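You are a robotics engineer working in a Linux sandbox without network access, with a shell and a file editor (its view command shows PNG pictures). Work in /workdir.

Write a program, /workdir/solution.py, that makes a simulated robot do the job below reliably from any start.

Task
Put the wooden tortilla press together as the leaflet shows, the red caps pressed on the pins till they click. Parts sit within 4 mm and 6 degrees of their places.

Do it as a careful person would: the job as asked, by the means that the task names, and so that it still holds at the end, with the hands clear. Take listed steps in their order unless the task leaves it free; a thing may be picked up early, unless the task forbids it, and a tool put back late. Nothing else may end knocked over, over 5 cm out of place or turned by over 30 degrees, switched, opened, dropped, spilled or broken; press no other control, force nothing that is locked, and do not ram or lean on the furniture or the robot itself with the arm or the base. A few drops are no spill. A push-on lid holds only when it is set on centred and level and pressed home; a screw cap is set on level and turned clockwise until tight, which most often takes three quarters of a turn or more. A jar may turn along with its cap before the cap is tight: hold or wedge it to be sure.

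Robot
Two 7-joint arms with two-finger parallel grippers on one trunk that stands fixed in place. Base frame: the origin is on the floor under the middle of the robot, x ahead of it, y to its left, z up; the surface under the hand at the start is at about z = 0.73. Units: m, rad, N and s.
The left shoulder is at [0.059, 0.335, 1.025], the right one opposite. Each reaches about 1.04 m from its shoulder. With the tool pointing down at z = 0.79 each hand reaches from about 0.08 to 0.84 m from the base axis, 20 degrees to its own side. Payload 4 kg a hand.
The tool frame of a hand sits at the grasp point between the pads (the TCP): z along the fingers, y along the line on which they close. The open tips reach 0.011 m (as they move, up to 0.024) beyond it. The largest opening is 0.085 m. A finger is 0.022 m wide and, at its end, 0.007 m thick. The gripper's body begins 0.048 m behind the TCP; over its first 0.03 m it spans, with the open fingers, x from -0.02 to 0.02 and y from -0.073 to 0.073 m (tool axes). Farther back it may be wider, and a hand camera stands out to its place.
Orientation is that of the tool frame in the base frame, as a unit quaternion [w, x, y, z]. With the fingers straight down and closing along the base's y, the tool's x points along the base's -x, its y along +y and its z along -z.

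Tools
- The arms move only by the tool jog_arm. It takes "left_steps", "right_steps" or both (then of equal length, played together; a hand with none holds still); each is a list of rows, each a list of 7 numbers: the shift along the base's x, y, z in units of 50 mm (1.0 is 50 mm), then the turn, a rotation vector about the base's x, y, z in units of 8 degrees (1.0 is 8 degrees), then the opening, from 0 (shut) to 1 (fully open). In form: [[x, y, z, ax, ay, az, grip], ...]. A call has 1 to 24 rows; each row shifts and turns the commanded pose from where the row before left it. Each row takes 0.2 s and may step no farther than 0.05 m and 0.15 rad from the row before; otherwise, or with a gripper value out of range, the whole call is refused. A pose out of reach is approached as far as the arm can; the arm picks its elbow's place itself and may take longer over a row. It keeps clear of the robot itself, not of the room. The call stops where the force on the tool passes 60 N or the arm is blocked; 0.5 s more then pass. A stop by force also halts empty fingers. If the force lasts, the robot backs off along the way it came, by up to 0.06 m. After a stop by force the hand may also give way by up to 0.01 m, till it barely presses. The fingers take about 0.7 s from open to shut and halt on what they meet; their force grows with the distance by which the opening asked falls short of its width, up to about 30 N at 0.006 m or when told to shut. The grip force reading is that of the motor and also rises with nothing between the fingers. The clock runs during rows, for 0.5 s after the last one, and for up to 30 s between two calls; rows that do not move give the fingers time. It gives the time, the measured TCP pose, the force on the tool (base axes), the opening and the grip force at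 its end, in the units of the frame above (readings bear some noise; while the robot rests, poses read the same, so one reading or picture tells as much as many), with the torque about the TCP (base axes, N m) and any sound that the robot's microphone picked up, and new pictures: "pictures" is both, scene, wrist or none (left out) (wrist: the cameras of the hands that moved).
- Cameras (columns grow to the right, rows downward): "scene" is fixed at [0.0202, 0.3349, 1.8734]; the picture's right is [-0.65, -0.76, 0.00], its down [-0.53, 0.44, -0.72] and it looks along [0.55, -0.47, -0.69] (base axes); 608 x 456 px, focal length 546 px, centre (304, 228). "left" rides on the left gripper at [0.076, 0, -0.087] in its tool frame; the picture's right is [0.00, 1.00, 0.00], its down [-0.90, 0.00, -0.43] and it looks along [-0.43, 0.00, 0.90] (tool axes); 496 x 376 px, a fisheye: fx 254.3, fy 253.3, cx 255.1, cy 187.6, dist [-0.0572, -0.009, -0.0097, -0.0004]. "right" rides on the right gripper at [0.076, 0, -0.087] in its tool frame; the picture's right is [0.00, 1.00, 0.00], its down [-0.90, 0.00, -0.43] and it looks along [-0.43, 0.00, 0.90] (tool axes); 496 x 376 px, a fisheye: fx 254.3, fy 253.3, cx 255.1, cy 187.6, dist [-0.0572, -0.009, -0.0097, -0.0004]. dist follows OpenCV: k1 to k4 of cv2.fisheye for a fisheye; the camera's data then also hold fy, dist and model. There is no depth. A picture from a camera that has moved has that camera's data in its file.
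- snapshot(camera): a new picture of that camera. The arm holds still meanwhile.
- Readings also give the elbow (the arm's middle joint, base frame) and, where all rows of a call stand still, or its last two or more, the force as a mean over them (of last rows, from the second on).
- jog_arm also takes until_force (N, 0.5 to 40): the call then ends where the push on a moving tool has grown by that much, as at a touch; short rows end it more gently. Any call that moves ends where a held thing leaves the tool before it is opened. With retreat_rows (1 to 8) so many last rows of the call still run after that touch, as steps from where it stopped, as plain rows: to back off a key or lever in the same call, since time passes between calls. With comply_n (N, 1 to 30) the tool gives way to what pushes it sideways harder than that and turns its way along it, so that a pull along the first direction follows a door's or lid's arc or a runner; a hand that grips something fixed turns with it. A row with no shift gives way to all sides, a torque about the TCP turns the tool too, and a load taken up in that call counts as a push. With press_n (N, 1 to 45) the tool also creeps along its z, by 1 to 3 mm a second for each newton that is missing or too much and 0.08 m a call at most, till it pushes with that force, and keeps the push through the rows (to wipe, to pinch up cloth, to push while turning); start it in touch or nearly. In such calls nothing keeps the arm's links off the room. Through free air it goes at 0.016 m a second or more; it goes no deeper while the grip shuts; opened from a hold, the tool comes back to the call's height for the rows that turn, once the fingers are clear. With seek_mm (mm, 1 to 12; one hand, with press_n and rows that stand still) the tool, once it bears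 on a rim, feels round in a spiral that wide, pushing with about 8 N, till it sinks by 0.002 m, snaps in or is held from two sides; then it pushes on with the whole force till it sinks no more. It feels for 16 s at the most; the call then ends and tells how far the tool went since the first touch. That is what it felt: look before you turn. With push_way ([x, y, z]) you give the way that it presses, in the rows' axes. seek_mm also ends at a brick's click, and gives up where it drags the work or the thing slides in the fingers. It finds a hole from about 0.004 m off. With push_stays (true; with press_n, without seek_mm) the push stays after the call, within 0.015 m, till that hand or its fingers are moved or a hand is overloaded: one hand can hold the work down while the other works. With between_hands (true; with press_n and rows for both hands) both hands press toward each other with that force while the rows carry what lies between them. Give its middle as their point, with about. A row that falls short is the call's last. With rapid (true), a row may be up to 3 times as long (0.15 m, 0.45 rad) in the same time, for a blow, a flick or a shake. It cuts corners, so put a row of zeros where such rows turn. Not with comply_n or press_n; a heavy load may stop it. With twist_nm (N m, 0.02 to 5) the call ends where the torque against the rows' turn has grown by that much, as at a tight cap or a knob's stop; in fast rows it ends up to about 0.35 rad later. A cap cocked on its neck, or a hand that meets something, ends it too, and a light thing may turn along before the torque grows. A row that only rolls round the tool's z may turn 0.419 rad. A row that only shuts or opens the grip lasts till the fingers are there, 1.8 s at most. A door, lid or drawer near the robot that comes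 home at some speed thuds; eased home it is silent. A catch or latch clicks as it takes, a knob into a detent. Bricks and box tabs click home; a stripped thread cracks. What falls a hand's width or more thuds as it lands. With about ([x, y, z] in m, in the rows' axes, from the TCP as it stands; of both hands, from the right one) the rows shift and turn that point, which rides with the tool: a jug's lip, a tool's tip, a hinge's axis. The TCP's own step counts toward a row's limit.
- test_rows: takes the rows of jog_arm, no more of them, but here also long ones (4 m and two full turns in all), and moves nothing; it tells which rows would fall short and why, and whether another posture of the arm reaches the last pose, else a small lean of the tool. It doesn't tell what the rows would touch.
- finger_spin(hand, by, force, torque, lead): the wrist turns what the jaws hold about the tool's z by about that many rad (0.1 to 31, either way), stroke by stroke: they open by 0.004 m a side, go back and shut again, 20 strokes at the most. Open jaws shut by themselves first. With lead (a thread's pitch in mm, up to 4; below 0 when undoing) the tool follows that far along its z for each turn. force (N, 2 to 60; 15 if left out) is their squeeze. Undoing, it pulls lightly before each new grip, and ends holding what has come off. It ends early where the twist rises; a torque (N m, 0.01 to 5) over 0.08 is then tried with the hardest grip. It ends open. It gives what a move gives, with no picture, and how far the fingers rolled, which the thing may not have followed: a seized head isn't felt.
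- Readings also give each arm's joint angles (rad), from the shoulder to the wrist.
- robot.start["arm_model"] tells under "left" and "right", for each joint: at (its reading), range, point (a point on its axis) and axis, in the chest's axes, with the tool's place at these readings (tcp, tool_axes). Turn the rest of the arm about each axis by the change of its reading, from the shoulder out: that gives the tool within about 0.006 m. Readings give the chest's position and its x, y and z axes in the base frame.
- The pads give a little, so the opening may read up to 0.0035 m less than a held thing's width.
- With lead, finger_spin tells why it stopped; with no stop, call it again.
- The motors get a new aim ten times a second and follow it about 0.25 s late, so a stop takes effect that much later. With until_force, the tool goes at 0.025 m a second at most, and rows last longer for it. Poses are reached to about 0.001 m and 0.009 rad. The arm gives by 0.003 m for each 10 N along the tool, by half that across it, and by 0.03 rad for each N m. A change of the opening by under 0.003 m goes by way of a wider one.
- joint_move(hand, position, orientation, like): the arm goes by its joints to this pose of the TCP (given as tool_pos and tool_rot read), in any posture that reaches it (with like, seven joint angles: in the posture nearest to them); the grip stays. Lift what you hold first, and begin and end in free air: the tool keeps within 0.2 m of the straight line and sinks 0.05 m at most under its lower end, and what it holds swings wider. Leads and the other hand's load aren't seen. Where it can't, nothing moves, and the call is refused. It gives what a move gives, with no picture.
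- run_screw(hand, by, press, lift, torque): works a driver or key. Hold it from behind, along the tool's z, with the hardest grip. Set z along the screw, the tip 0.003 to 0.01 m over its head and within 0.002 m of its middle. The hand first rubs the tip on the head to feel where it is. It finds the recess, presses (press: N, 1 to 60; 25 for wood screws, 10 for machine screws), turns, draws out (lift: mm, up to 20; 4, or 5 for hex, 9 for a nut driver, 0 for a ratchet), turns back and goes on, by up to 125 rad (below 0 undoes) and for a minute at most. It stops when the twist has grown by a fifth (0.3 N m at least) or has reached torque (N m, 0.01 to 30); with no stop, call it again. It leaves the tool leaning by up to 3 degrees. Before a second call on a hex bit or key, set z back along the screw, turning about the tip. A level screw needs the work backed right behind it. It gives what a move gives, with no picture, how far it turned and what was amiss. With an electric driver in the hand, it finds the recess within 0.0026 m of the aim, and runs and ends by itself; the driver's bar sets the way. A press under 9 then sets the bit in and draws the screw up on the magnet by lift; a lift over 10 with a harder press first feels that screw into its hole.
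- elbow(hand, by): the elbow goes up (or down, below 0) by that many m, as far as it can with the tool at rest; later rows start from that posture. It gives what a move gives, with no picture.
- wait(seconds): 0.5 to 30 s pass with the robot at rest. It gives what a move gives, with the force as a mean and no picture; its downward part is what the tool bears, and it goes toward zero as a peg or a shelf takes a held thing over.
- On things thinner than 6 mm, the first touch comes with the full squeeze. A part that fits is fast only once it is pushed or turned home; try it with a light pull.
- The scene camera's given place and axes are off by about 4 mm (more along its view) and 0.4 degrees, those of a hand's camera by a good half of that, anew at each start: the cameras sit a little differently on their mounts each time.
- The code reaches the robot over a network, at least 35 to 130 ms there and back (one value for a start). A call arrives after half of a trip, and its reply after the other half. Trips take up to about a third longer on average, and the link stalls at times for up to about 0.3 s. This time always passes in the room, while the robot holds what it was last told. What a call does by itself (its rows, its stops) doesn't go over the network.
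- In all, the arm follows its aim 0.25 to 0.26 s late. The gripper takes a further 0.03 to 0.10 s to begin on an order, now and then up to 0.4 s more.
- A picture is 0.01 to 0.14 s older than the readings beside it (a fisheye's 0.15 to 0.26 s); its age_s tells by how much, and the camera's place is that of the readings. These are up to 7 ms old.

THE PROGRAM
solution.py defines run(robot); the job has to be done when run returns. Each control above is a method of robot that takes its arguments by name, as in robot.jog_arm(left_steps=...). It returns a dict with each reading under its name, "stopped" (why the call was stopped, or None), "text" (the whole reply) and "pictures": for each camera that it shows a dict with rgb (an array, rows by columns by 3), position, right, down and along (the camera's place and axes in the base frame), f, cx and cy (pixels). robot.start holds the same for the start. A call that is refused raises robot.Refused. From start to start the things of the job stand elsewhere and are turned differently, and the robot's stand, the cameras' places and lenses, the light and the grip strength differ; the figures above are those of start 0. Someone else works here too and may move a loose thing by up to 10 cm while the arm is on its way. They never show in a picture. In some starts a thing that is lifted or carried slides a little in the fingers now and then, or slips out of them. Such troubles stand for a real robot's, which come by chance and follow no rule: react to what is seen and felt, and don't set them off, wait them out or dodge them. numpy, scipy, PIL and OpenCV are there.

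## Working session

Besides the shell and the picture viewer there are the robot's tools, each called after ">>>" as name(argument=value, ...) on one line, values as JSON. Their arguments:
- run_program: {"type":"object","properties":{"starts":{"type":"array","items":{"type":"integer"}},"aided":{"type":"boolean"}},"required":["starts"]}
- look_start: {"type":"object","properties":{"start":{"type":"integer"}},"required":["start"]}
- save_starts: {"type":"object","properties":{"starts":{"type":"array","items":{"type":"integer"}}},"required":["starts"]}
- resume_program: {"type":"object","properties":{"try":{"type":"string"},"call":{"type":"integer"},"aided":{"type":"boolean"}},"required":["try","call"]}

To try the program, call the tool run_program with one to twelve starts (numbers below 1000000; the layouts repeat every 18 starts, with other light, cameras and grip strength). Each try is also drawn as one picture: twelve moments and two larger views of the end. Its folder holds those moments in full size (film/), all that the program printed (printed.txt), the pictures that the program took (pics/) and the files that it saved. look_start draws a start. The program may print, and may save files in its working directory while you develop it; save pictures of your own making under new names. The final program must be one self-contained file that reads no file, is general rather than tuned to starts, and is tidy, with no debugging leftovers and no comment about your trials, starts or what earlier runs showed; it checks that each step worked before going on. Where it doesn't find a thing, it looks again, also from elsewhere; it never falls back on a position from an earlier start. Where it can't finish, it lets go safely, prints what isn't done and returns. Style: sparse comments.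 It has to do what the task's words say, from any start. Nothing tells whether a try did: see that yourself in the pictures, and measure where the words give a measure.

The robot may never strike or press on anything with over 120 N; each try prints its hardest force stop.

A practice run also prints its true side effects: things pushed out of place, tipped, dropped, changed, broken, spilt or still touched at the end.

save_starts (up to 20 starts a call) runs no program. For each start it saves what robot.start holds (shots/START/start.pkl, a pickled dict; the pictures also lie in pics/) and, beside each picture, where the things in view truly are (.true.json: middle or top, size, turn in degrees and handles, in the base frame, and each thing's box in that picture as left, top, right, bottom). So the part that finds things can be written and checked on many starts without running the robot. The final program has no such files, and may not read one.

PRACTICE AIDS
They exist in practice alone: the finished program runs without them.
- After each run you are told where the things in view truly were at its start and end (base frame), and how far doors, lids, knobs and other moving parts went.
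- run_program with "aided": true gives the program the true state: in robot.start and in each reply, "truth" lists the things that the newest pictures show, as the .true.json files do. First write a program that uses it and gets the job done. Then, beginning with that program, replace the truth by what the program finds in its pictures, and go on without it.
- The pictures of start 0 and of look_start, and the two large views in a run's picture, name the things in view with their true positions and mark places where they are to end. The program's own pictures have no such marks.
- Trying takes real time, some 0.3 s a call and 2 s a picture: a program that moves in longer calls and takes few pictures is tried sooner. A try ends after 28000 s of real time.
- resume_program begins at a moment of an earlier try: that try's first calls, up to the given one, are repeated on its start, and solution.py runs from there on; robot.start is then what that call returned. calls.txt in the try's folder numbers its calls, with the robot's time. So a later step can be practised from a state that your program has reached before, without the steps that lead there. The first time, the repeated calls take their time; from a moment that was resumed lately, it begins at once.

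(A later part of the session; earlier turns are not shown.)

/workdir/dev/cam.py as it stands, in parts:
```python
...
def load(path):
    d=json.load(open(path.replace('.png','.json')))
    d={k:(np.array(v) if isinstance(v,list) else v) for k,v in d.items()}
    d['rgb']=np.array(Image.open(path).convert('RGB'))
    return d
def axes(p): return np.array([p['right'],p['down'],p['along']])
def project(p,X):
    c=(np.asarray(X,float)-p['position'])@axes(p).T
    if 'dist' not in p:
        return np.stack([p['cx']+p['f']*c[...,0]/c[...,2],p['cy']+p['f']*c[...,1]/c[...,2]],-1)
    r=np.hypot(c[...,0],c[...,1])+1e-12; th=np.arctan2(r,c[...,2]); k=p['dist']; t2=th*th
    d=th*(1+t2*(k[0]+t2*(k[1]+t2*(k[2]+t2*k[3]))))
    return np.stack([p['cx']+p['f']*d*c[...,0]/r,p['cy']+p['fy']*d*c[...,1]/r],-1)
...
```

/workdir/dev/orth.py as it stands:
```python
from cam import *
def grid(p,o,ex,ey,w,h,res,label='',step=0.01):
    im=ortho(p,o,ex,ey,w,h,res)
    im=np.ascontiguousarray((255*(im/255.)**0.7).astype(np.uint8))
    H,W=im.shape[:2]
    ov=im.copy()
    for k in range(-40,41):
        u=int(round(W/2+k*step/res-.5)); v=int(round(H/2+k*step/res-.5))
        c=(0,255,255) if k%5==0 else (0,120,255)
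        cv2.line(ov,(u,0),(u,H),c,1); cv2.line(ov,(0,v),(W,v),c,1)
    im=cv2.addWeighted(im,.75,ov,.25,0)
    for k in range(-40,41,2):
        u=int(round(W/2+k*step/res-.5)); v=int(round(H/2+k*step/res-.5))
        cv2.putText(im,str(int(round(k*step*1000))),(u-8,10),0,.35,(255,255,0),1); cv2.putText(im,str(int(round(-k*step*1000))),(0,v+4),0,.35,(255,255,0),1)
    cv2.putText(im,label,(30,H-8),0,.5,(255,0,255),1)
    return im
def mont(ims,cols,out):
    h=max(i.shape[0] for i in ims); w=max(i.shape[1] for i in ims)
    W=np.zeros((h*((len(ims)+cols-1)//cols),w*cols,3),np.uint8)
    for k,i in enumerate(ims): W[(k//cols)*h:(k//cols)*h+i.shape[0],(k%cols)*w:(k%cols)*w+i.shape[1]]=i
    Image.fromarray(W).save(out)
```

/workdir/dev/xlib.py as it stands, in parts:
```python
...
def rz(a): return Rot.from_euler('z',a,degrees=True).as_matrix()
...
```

View /workdir/pics/m0.png

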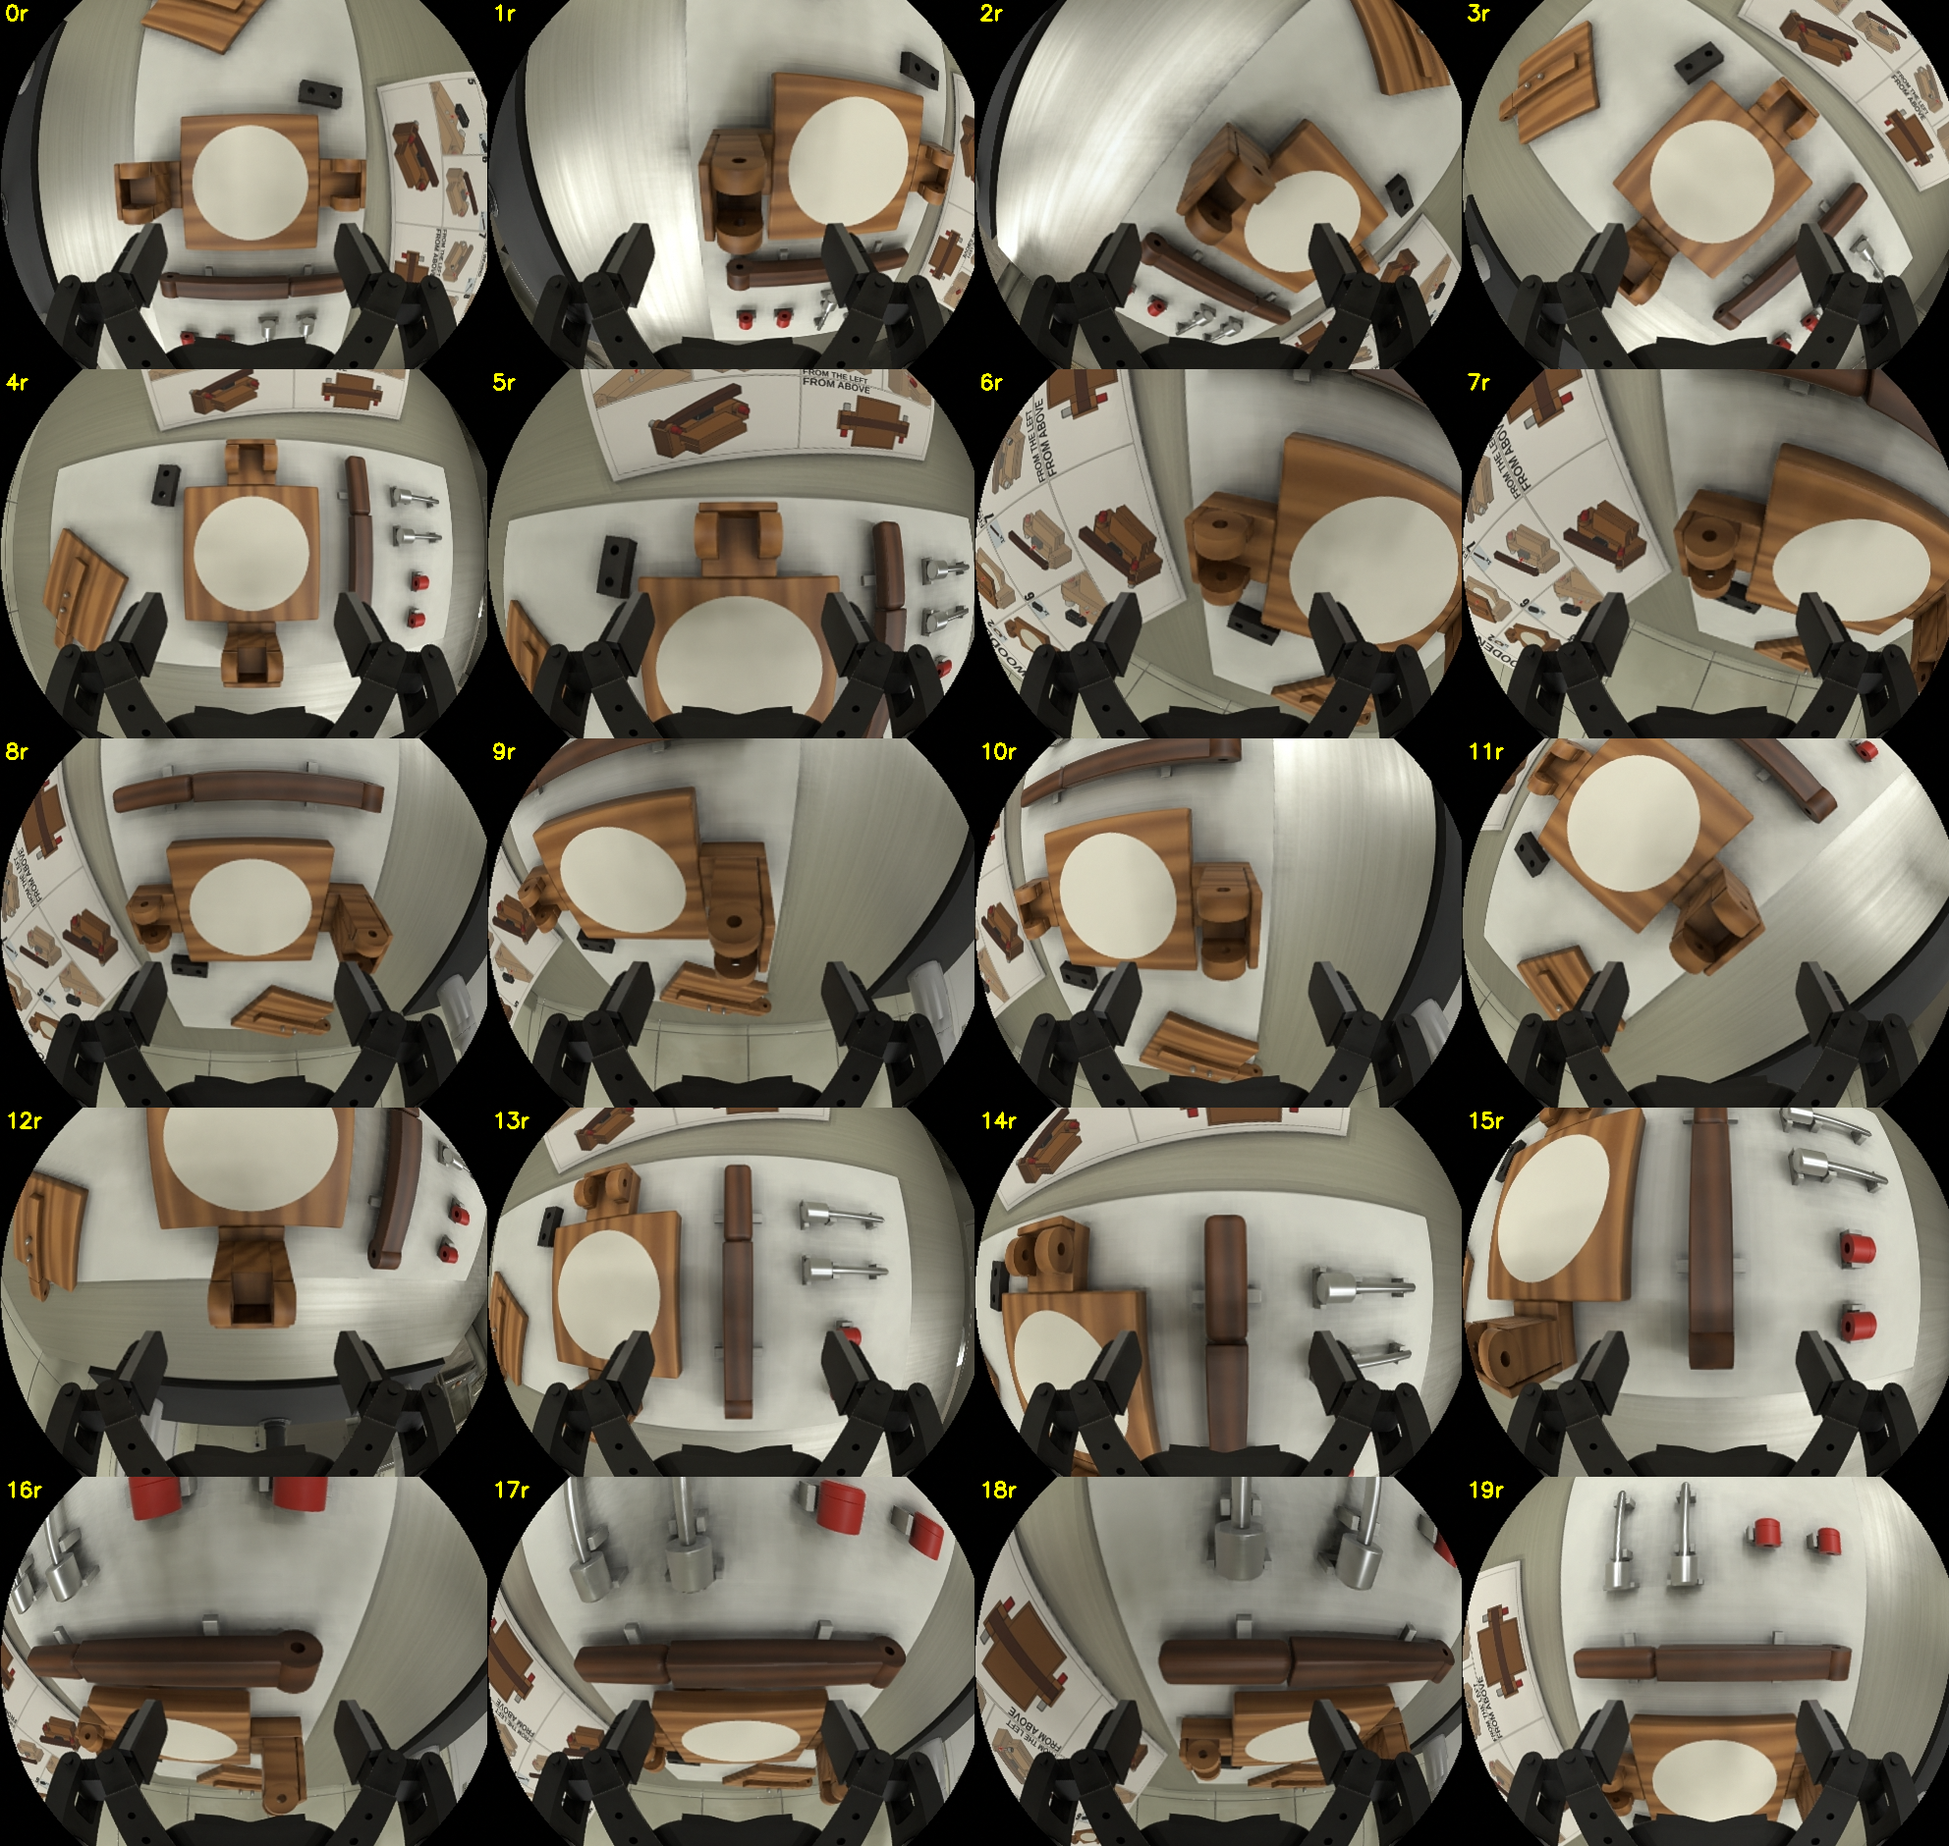

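View /workdir/pics/m1.png

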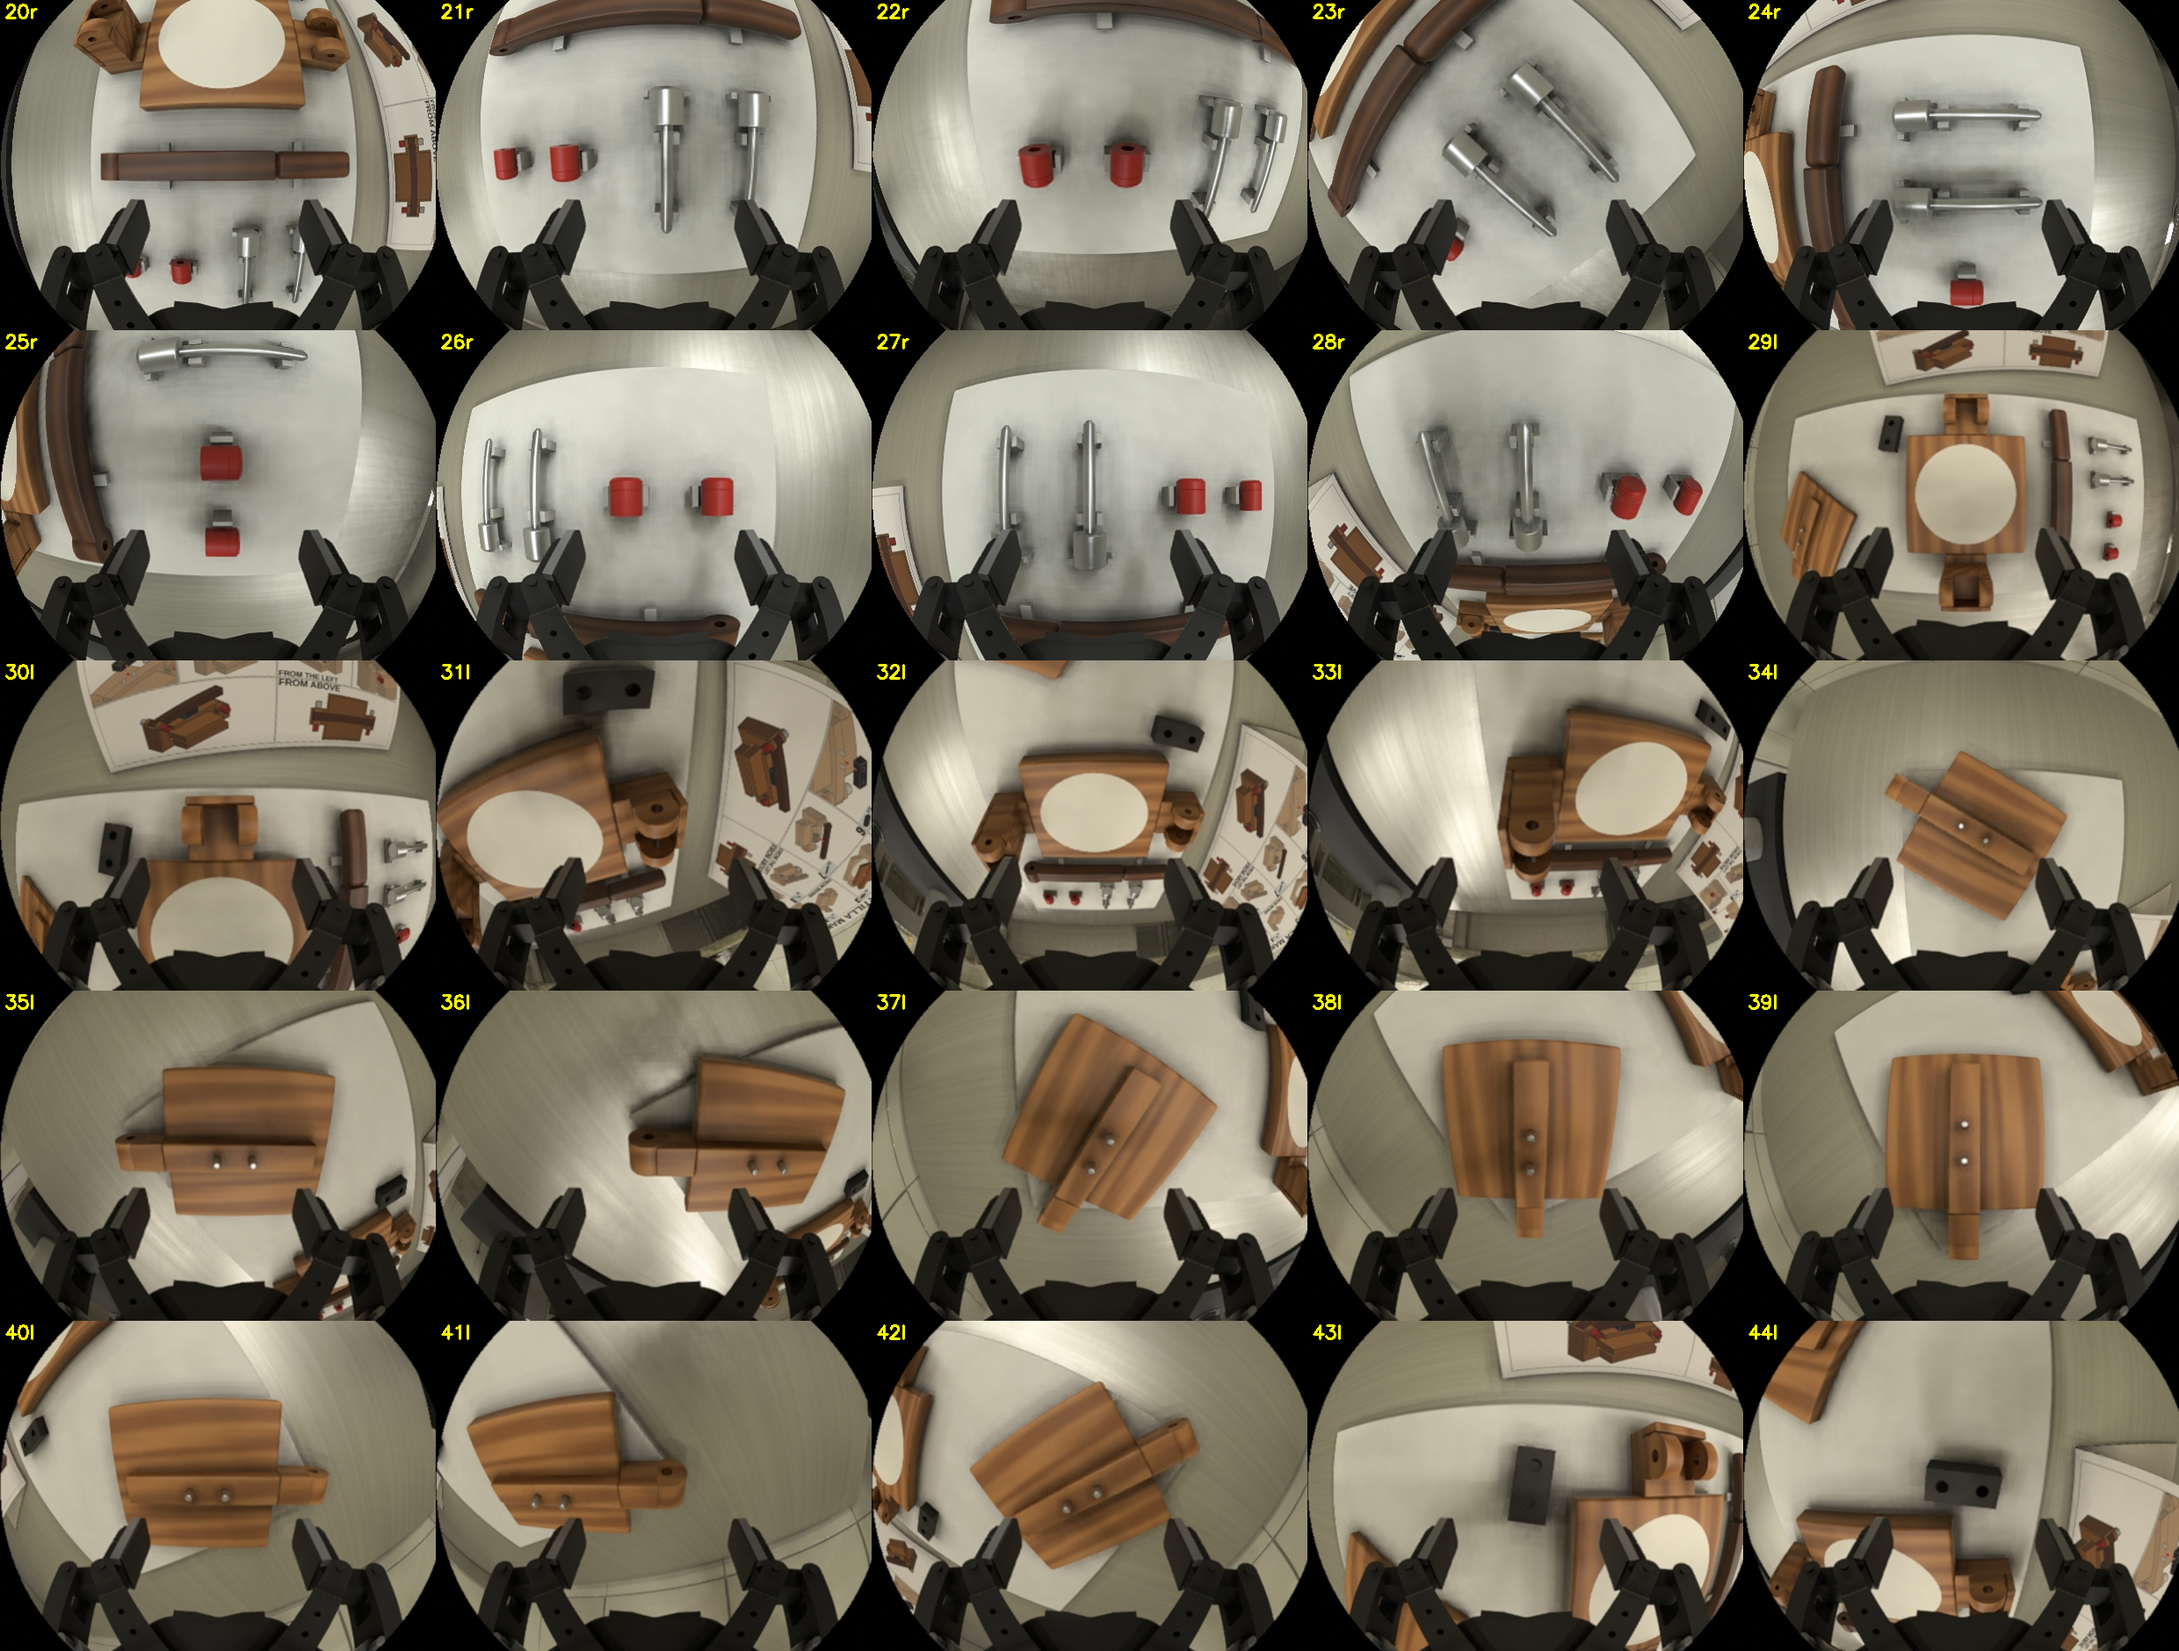

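```bash
cd /workdir/dev; python3 -c "
import pickle
from orth import *
P=pickle.load(open('../runs/005_start12/pics.pkl','rb'))
def fr(a):
    a=np.radians(a); return np.array([np.cos(a),np.sin(a),0]),np.array([-np.sin(a),np.cos(a),0]),np.array([0,0,1.])
ex,ey,ez=fr(150); o=np.array([0.521,0.359,0.742])
r=0.00025
ims=[grid(P[39],o+ez*0.034,ex,-ey,0.24,0.08,r,'lid top z=34'),
grid(P[41],o+ey*0.014+ez*0.02,ex,-ez,0.24,0.08,r,'lid y=+14 (z-20)'),
grid(P[36],o-ey*0.014+ez*0.02,ex,-ez,0.24,0.08,r,'lid y=-14 (z-20)')]
ex,ey,ez=fr(0); o=np.array([0.610,-0.081,0.762])
ims+=[grid(P[20],o+ez*0.012,ex,-ey,0.29,0.06,.0003,'lever top'),grid(P[16],o-ey*0.014,ex,-ez,0.29,0.06,.0003,'lever side'),grid(P[18],o-ey*0.013,ex,-ez,0.29,0.06,.0003,'lever side')]
o=np.array([0.633,-0.198,0.762])
ims+=[grid(P[24],o,-ey,-ex,0.12,0.04,.000125,'pin'),grid(P[21],o,-ey,-ex,0.12,0.04,.000125,'pin')]
o=np.array([0.607,0.064,0.742])
ims+=[grid(P[7],o-ey*.03+ez*.04+ex*.05,ex,-ez,0.22,0.09,.00025,'hinge y=-30 (x-50,z-40)'),grid(P[12],o-ex*.10+ez*.06,ez,ey,0.14,0.08,.00025,'post x=-100')]
mont(ims,2,'../pics/m0.png')
"
```

```text
(no output)
```

View /workdir/pics/m0.png

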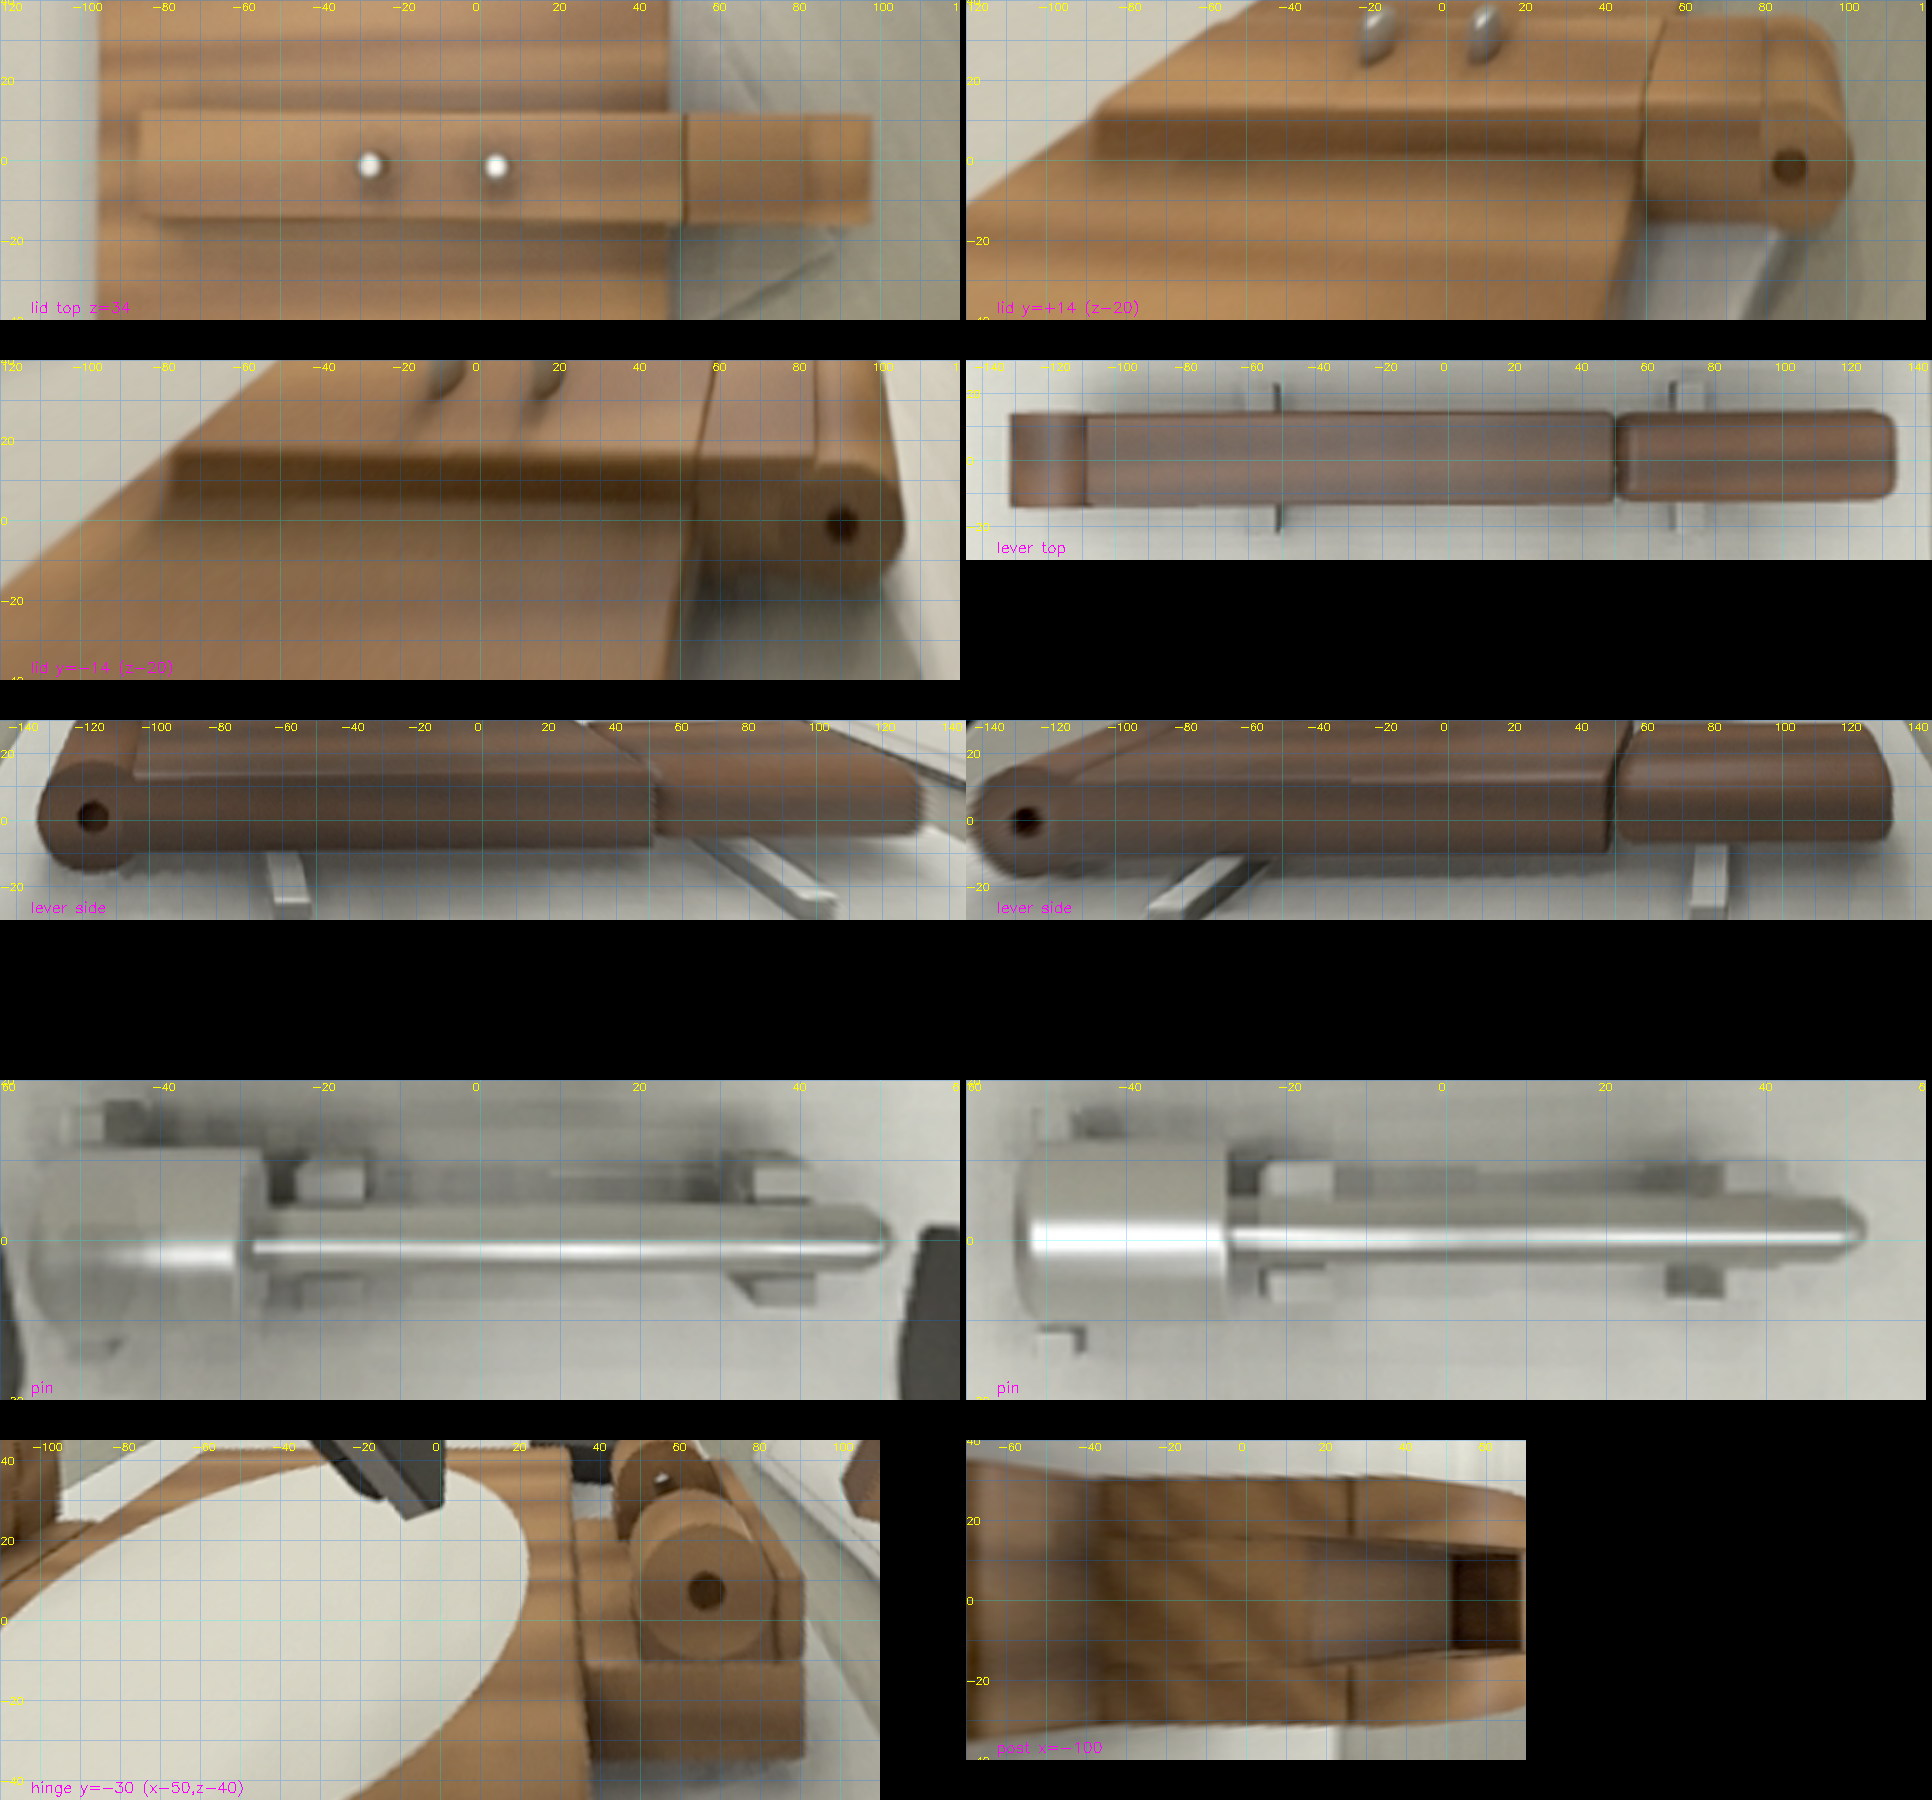

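```bash
cd /workdir/dev; cat > calfit.py <<'EOF'
import numpy as np, cv2, pickle
from scipy.spatial.transform import Rotation as Rot
from scipy.optimize import least_squares
from cam import *
from orth import mont
from xlib import rz
def prims(name,D):
    g=D
    B=lambda x0,x1,y0,y1,z0,z1:('box',np.array([x0,y0,z0])/1e3,np.array([x1,y1,z1])/1e3)
    def C(ax,c,a0,a1,r,t='cyl'):
        lo=np.array(c,float); hi=lo.copy(); lo[ax]=a0; hi[ax]=a1
        return (t,lo/1e3,hi/1e3,ax,r/1e3)
    if name=='base':
        P=[B(-g['px'],g['px'],-g['py'],g['py'],0,g['pz']),B(-g['ex'],-g['px'],-g['fy'],g['fy'],0,g['pz']),B(g['px'],g['ex'],-g['fy'],g['fy'],0,g['sz']),C(2,(0,0,0),g['dz'],g['dz'],g['dr'],'ring')]
        for s,hx,hz,bz in((1,g['hx'],g['hz'],g['hb']),(-1,g['tx'],g['tz'],g['tb'])):
            a,b=sorted((s*g['bx'],s*g['ex'])); P.append(B(a,b,-g['fy'],g['fy'],g['pz'],bz))
            for y0,y1 in((g['gy'],g['ey']),(-g['ey'],-g['gy'])):
                P+=[C(1,(s*hx,0,hz),y0,y1,g['er']),B(s*hx-g['er']+.3,s*hx+g['er']-.3,y0,y1,g['pz'],hz-9)]
            for y in (g['ey'],-g['ey']): P.append(C(1,(s*hx,0,hz),y,y,g['hr'],'ring'))
        P.append(B(-g['tx']-g['er']+.3,-g['tx']+g['er']-.3,-g['gy'],g['gy'],g['pz'],g['tf']))
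        return P
    if name=='lid':
        P=[B(-g['lx'],g['lx'],-g['ly'],g['ly'],0,g['lz']),B(-g['r0'],g['lx'],-g['ry'],g['ry'],g['lz'],g['rz']),B(g['lx'],g['kx']-6,-g['ry'],g['ry'],g['nz'],g['rz']),C(1,(g['kx'],0,g['kz']),-g['ry'],g['ry'],g['kr'])]
        for y in (g['ry'],-g['ry']): P.append(C(1,(g['kx'],0,g['kz']),y,y,g['khr'],'ring'))
        for x in (g['g0'],g['g1']): P.append(C(2,(x,0,0),g['rz'],43,4))
        return P
    if name=='lever':
        P=[C(1,(0,0,0),-g['vy'],g['vy'],g['vr']),B(10,g['v1'],-g['vy'],g['vy'],-g['vb'],g['vt']),B(g['v1'],g['v2'],-g['wy'],g['wy'],-g['wz'],g['wz'])]
        for y in (g['vy'],-g['vy']): P.append(C(1,(0,0,0),y,y,g['vh'],'ring'))
        return P
    if name=='saddle':
        return [B(-g['sx'],g['sx'],-g['sy'],g['sy'],0,g['sh'])]+[C(2,(s*g['so'],0,0),g['sh'],g['sh'],g['sr'],'ring') for s in(1,-1)]
    if name.startswith('cap'):
        return [C(0,(0,0,0),0,g['cl'],g['cr']),C(0,(0,0,0),0,0,g['ch'],'ring')]
    if name.startswith('pin'):
        return [C(0,(0,0,0),-g['nl'],0,g['nr']),C(0,(0,0,0),0,g['ns'],g['nq'])]
D0=dict(px=85,py=85,pz=23,sz=27,ex=140,fy=30,dz=24,dr=70,hx=116,hz=44,hb=48,tx=116,tz=94,tb=96,bx=134,gy=15,ey=30,er=16,hr=4.7,tf=77,
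 lx=78,ly=78,lz=20,r0=60,ry=14,rz=34,kx=116,kz=19,kr=16,nz=5,khr=4.7,g0=0,g1=30,
 vy=14,vr=16,v1=168,vb=12,vt=12,v2=250,wy=13,wz=10,vh=4.7,sx=28,sy=14,sh=20,so=15,sr=5,cl=23,cr=11,ch=4.3,nl=24,nr=11,ns=71,nq=4)
def blocked(P,X,d,tmin=0.0008,tmax=1e9,sh=0.0002):
    hit=np.zeros(len(X),bool)
    for p in P:
        if p[0]=='ring': continue
        with np.errstate(all='ignore'):
            if p[0]=='box':
                a=(p[1]+sh-X)/d; b=(p[2]-sh-X)/d; t0=np.minimum(a,b).max(1); t1=np.maximum(a,b).min(1)
            else:
                ax=p[3]; o=[i for i in range(3) if i!=ax]; a=(p[1][ax]+sh-X[:,ax])/d[:,ax]; b=(p[2][ax]-sh-X[:,ax])/d[:,ax]
                q=(X-p[1])[:,o]; e=d[:,o]; A=(e*e).sum(1); Bq=(q*e).sum(1); s=np.sqrt(Bq*Bq-A*((q*q).sum(1)-(p[4]-sh)**2))
                t0=np.maximum(np.minimum(a,b),(-Bq-s)/A); t1=np.minimum(np.maximum(a,b),(-Bq+s)/A)
            hit|=(t1>np.maximum(t0,tmin))&(t0<tmax)
    return hit
def inside(P,X,skip,m=0.0004):
    r=np.zeros(len(X),bool)
    for i,p in enumerate(P):
        if p[0]=='ring': continue
        if p[0]=='box': k=((X>p[1]-m)&(X<p[2]+m)).all(1)
        else:
            ax=p[3]; o=[j for j in range(3) if j!=ax]; k=(X[:,ax]>p[1][ax]-m)&(X[:,ax]<p[2][ax]+m)&(np.linalg.norm((X-p[1])[:,o],axis=1)<p[4]+m)
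        r|=k&(skip!=i)
    return r
def samples(P,c,step=0.003):
    "rows: prim, a,b,c (box: fractions; cyl: axial fraction, cos, sin), tangent, silhouette flag"
    S=[]
    for i,p in enumerate(P):
        if p[0]=='box':
            lo,hi=p[1],p[2]
            for ax in range(3):
                o=[j for j in range(3) if j!=ax]; L=hi[ax]-lo[ax]; n=int((L-0.004)/step)
                if n<1: continue
                f=(0.002+(np.arange(n)+.5)/n*(L-0.004))/L
                for u in(0,1):
                    for v in(0,1):
                        k=int(c[o[0]]>hi[o[0]] if u else c[o[0]]<lo[o[0]])+int(c[o[1]]>hi[o[1]] if v else c[o[1]]<lo[o[1]])
                        if not k: continue
                        r=np.zeros((n,8)); r[:,0]=i; r[:,1+ax]=f; r[:,1+o[0]]=u; r[:,1+o[1]]=v; r[:,4+ax]=1; r[:,7]=k==1; S.append(r)
        else:
            _,lo,hi,ax,R=p; o=[j for j in range(3) if j!=ax]; q=(c-lo)[o]; n=max(14,int(2*np.pi*R/step)); a=np.arange(n)*2*np.pi/n
            for e in((0,) if p[0]=='ring' else(0,1)):
                k=((np.cos(a)*q[0]+np.sin(a)*q[1]>R).astype(int)+int(c[ax]>hi[ax] if e else c[ax]<lo[ax])) if p[0]=='cyl' else np.ones(n)*(abs(c[ax]-lo[ax])>.3*np.linalg.norm(c-lo))
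                r=np.zeros((n,8)); r[:,0]=i; r[:,1]=e; r[:,2]=np.cos(a); r[:,3]=np.sin(a); r[:,4+o[0]]=-np.sin(a); r[:,4+o[1]]=np.cos(a); r[:,7]=k==1; S.append(r[k>0])
            if p[0]=='cyl' and np.linalg.norm(q)>R:
                L=hi[ax]-lo[ax]; n=max(1,int((L-0.002)/step)); f=(0.001+(np.arange(n)+.5)/n*(L-0.002))/L
                for s in(1,-1):
                    a=np.arctan2(q[1],q[0])+s*np.arccos(R/np.linalg.norm(q)); r=np.zeros((n,8)); r[:,0]=i; r[:,1]=f; r[:,2]=np.cos(a); r[:,3]=np.sin(a); r[:,4+ax]=1; r[:,7]=1; S.append(r)
    S=np.concatenate(S); X=points(P,S); d=c-X; d/=np.linalg.norm(d,axis=1)[:,None]
    ring=np.array([p[0]=='ring' for p in P])[S[:,0].astype(int)]
    ok=~blocked(P,X,d)&(ring|~inside(P,X,S[:,0]))
    S[:,7]=np.where(ring,2,S[:,7]*(1+2*~blocked(P,X,-d)))
    return S[ok]
def points(P,S):
    X=np.zeros((len(S),3))
    for i in np.unique(S[:,0]).astype(int):
        m=S[:,0]==i; p=P[i]
        if p[0]=='box': X[m]=p[1]+S[m,1:4]*(p[2]-p[1])
        else:
            o=[j for j in range(3) if j!=p[3]]; x=p[1]+S[m,1:2]*(p[2]-p[1]); x[:,o]+=p[4]*S[m,2:4]; X[m]=x
    return X
def corrected(p,e):
    q=dict(p); A=axes(p); q['position']=p['position']+A.T@e[:3]; A2=Rot.from_rotvec(e[3:]).as_matrix().T@A
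    q['right'],q['down'],q['along']=A2; return q
def gmask(p):
    m=np.zeros(p['rgb'].shape[:2],np.uint8)
    L=np.array([(30,376),(40,300),(70,268),(105,262),(140,220),(174,220),(174,260),(155,305),(190,340),(255,340),(255,376)])
    cv2.fillPoly(m,[L,np.c_[508-L[:,0],L[:,1]]],1)
    yy,xx=np.mgrid[:376,:496]; m[np.hypot(xx-p['cx'],yy-p['cy'])>235]=1
    m[:3]=1;m[-3:]=1
    return m
def search(p,uv,n,rad):
    if 'F' not in p:
        f=p['rgb'].astype(np.float32); y=f.mean(2); p['F']=cv2.GaussianBlur(np.dstack([y,1.5*(f[...,0]-f[...,1]),1.0*(f[...,1]-f[...,2])]),(0,0),.6); p['M']=gmask(p)
    t=np.arange(-rad-1,rad+1.01,.5); q=(uv[:,None]+t[None,:,None]*n[:,None]).astype(np.float32)
    v=cv2.remap(p['F'],q[...,0],q[...,1],cv2.INTER_CUBIC); m=cv2.remap(p['M'],q[...,0],q[...,1],cv2.INTER_NEAREST,borderValue=1).any(1)
    g=np.linalg.norm(v[:,2:]-v[:,:-2],axis=2); t=t[1:-1]
    pk=(g[:,1:-1]>=g[:,2:])&(g[:,1:-1]>g[:,:-2]); k=np.argmax(pk*g[:,1:-1]*np.exp(-.5*(t[1:-1]/rad)**2),1)+1; i=np.arange(len(k))
    a,b,c=g[i,k-1],g[i,k],g[i,k+1]; d=t[k]+.25*(a-c)/(a-2*b+c-1e-9)
    return d,b*pk[i,k-1]*~m
def poseof(v): return np.array(v[:3]),Rot.from_rotvec([v[4],v[5],0]).as_matrix()@rz(np.degrees(v[3]))
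def match(p,P,v,rad):
    o,R=poseof(v); S=samples(P,(p['position']-o)@R); X=points(P,S)@R.T+o
    uv=project(p,X); t=project(p,X+S[:,4:7]@R.T*1e-4)-uv; L=np.linalg.norm(t,axis=1); n=np.c_[-t[:,1],t[:,0]]/L[:,None]
    d,s=search(p,uv,n,rad); ok=(s>4)&(L*1e4*np.linalg.norm(X-p['position'],axis=1)>100)
    return S[ok],(uv+n*d[:,None])[ok],n[ok],np.minimum(s[ok]/20,1),uv
def draw(p,P,v,sc=2,im=None):
    o,R=poseof(v); S=samples(P,(p['position']-o)@R,0.002); uv=project(p,points(P,S)@R.T+o)
    if im is None: im=cv2.resize(p['rgb'],None,fx=sc,fy=sc,interpolation=cv2.INTER_CUBIC)
    for u,k in zip(uv,S[:,7]): cv2.circle(im,(int((u[0]+.5)*sc),int((u[1]+.5)*sc)),0,[(0,255,255),(255,255,0),(255,0,255),(0,255,0)][int(k)],2 if sc>2 else 1)
    return im
def bundle(pics,O,D,E,free,rads,use,fixed,verbose=True):
    names=list(O); hands=list(E)
    for rad in rads:
        M=[]
        for i,p in enumerate(pics):
            for nm in names:
                if use(i,nm):
                    q=corrected(p,E[p['hand']]); m=match(q,prims(nm,D),O[nm],rad); p['F'],p['M']=q['F'],q['M']
                    if len(m[0])>5: M.append((i,nm)+m)
        x0=np.r_[np.concatenate([E[h] for h in hands]),np.concatenate([O[n] for n in names]),[D[k]/1e3 for k in free]]
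        def un(x):
            E2={h:x[6*i:6*i+6] for i,h in enumerate(hands)}; k=6*len(hands); O2={n:x[k+6*i:k+6*i+6] for i,n in enumerate(names)}
            return E2,O2,{**D,**dict(zip(free,x[k+6*len(names):]*1e3))}
        def res(x):
            E2,O2,D2=un(x); PP={n:prims(n,D2) for n in names}; r=[]; Q={}
            for i,nm,S,uv,n,w,_ in M:
                if i not in Q: Q[i]=corrected(pics[i],E2[pics[i]['hand']])
                o,R=poseof(O2[nm]); r.append(((project(Q[i],points(PP[nm],S)@R.T+o)-uv)*n).sum(1))
            return np.concatenate(r)
        w0=np.concatenate([m[5] for m in M]); x=x0.copy(); r=res(x)
        J=np.stack([(res(x+np.eye(len(x))[k]*1e-5)-r)/1e-5 for k in range(len(x))],1)
        pr=np.r_[[1/.05]*(6*len(hands)),np.concatenate([[1e6 if j in fixed.get(n,()) else 10 for j in range(6)] for n in names]),[1/.002]*len(free)]
        dx=np.zeros(len(x))
        for it in range(8):
            w=w0/(1+((r+J@dx)/max(.4,rad/6))**2); dx=-np.linalg.solve((J*w[:,None]).T@J+np.diag(pr**2),J.T@(w*r))
        E,O,D=un(x+dx); r=res(x+dx)
        if verbose: print(rad,len(r),'med',np.median(abs(r)).round(3))
    return O,D,E,M,r
EOF
cat > c1.py <<'EOF'
from calfit import *
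np.set_printoptions(suppress=True,precision=2,linewidth=150)
P=pickle.load(open('../runs/005_start12/pics.pkl','rb'))
a=np.radians(150); h=np.pi/2
O=dict(base=np.array([.607,.064,.742,0,0,0]),lid=np.array([.521-.027*np.cos(a),.359-.027*np.sin(a),.742,a,0,0]),lever=np.array([.610-.117,-.081,.762,0,0,0]),saddle=np.array([.701,.181,.742,np.radians(-8),0,0]),
 cap0=np.array([.563,-.184,.762,-h,0,0]),cap1=np.array([.503,-.184,.762,-h,0,0]),pin0=np.array([.693,-.171,.762,-h,0,0]),pin1=np.array([.633,-.172,.762,-h,0,0]))
def use(i,n):
    t=P[i]['tag']
    return n==t or (n[:3] in('cap','pin') and t=='pins') or (n=='base' and i in(13,14,15,19,20,43)) or (n=='saddle' and i in(0,3,4,5,29,30,31,32))or(n=='lever' and i in(4,8,21,23,24,25))
E=dict(left=np.zeros(6),right=np.zeros(6)); D=dict(D0)
fixed={n:(4,5) for n in O}; fixed['base']=(2,4,5); fixed['lid']=(2,4,5); fixed['saddle']=(2,4,5)
O,D,E,M,r=bundle(P,O,D,E,[],[8,6,4],use,fixed)
O,D,E,M,r=bundle(P,O,D,E,list(D),[4,3,3,2,2,2],use,fixed)
print({k:round(float(v),1) for k,v in D.items()})
for n in O: print(n,O[n][:3]*1e3,np.degrees(O[n][3:]))
for n in E: print(n,E[n][:3]*1e3,np.degrees(E[n][3:]))
k=0; per={}
for m in M:
    per.setdefault(m[0],[]).append(r[k:k+len(m[2])]); k+=len(m[2])
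print({i:round(float(np.median(abs(np.concatenate(v)))),2) for i,v in per.items()})
pickle.dump((O,D,E),open('c1.pkl','wb'))
ims=[]
for i in (7,9,12,31,41,16,24,22):
    q=corrected(P[i],E[P[i]['hand']]); im=None
    for n in O:
        if use(i,n): im=draw(q,prims(n,D),O[n],3,im)
    ims.append(im[200:900,250:1230])
mont(ims[:4],2,'../pics/m0.png');mont(ims[4:],2,'../pics/m1.png')
EOF
time python3 c1.py
```

```text
8 22047 med 1.036
6 21895 med 0.892
4 21695 med 0.778
4 21644 med 0.401
3 21589 med 0.372
3 21573 med 0.372
2 21216 med 0.348
2 21261 med 0.349
2 21260 med 0.348
{'px': 84.4, 'py': 84.4, 'pz': 28.5, 'sz': 28.9, 'ex': 139.5, 'fy': 29.1, 'dz': 29.7, 'dr': 69.9, 'hx': 114.8, 'hz': 46.9, 'hb': 49.9, 'tx': 115.0, 'tz': 95.8, 'tb': 99.2, 'bx': 132.9, 'gy': 14.9, 'ey': 29.9, 'er': 16.5, 'hr': 4.6, 'tf': 79.1, 'lx': 77.7, 'ly': 77.6, 'lz': 18.9, 'r0': 59.3, 'ry': 13.8, 'rz': 33.8, 'kx': 115.0, 'kz': 17.6, 'kr': 16.5, 'nz': 3.2, 'khr': 4.5, 'g0': -1.1, 'g1': 29.9, 'vy': 13.8, 'vr': 16.3, 'v1': 164.1, 'vb': 10.8, 'vt': 11.1, 'v2': 248.5, 'wy': 13.2, 'wz': 8.3, 'vh': 4.5, 'sx': 27.7, 'sy': 13.5, 'sh': 21.7, 'so': 14.9, 'sr': 4.6, 'cl': 22.8, 'cr': 10.7, 'ch': 4.1, 'nl': 23.3, 'nr': 10.9, 'ns': 72.8, 'nq': 2.1}
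base [607.83  64.29 742.  ] [ 0.22  0.   -0.  ]
lid [543.36 344.84 742.  ] [149.61   0.    -0.  ]
lever [493.66 -81.3  763.66] [ 0.31  0.   -0.  ]
saddle [700.63 180.47 742.  ] [-7.95  0.   -0.  ]
cap0 [ 563.42 -183.73  763.99] [-89.53   0.     0.  ]
cap1 [ 503.6  -184.07  763.83] [-89.82   0.     0.  ]
pin0 [ 692.5  -171.33  764.95] [-90.49  -0.     0.  ]
pin1 [ 633.65 -171.4   763.72] [-91.88   0.    -0.  ]
left [ 2.1  -0.22 -1.76] [ 0.04  0.13 -0.1 ]
right [ 0.9  -0.41  4.9 ] [-0.18 -0.18  0.07]
{0: 0.25, 1: 0.35, 2: 0.31, 3: 0.21, 4: 0.21, 5: 0.24, 6: 0.35, 7: 0.4, 8: 0.39, 9: 0.28, 10: 0.33, 11: 0.29, 12: 0.23, 13: 0.21, 14: 0.22, 15: 0.36, 16: 0.35, 17: 0.36, 18: 0.28, 19: 0.34, 20: 0.29, 21: 0.41, 22: 0.3, 23: 0.35, 24: 0.56, 25: 0.4, 26: 0.46, 27: 1.07, 28: 0.6, 29: 0.38, 30: 0.93, 31: 0.52, 32: 0.78, 33: 0.86, 34: 0.37, 35: 0.34, 36: 0.39, 37: 0.24, 38: 0.23, 39: 0.28, 40: 0.34, 41: 0.42, 42: 0.28, 43: 1.02, 44: 0.48}
real	0m54.545s
user	0m56.105s
sys	0m0.824s
```

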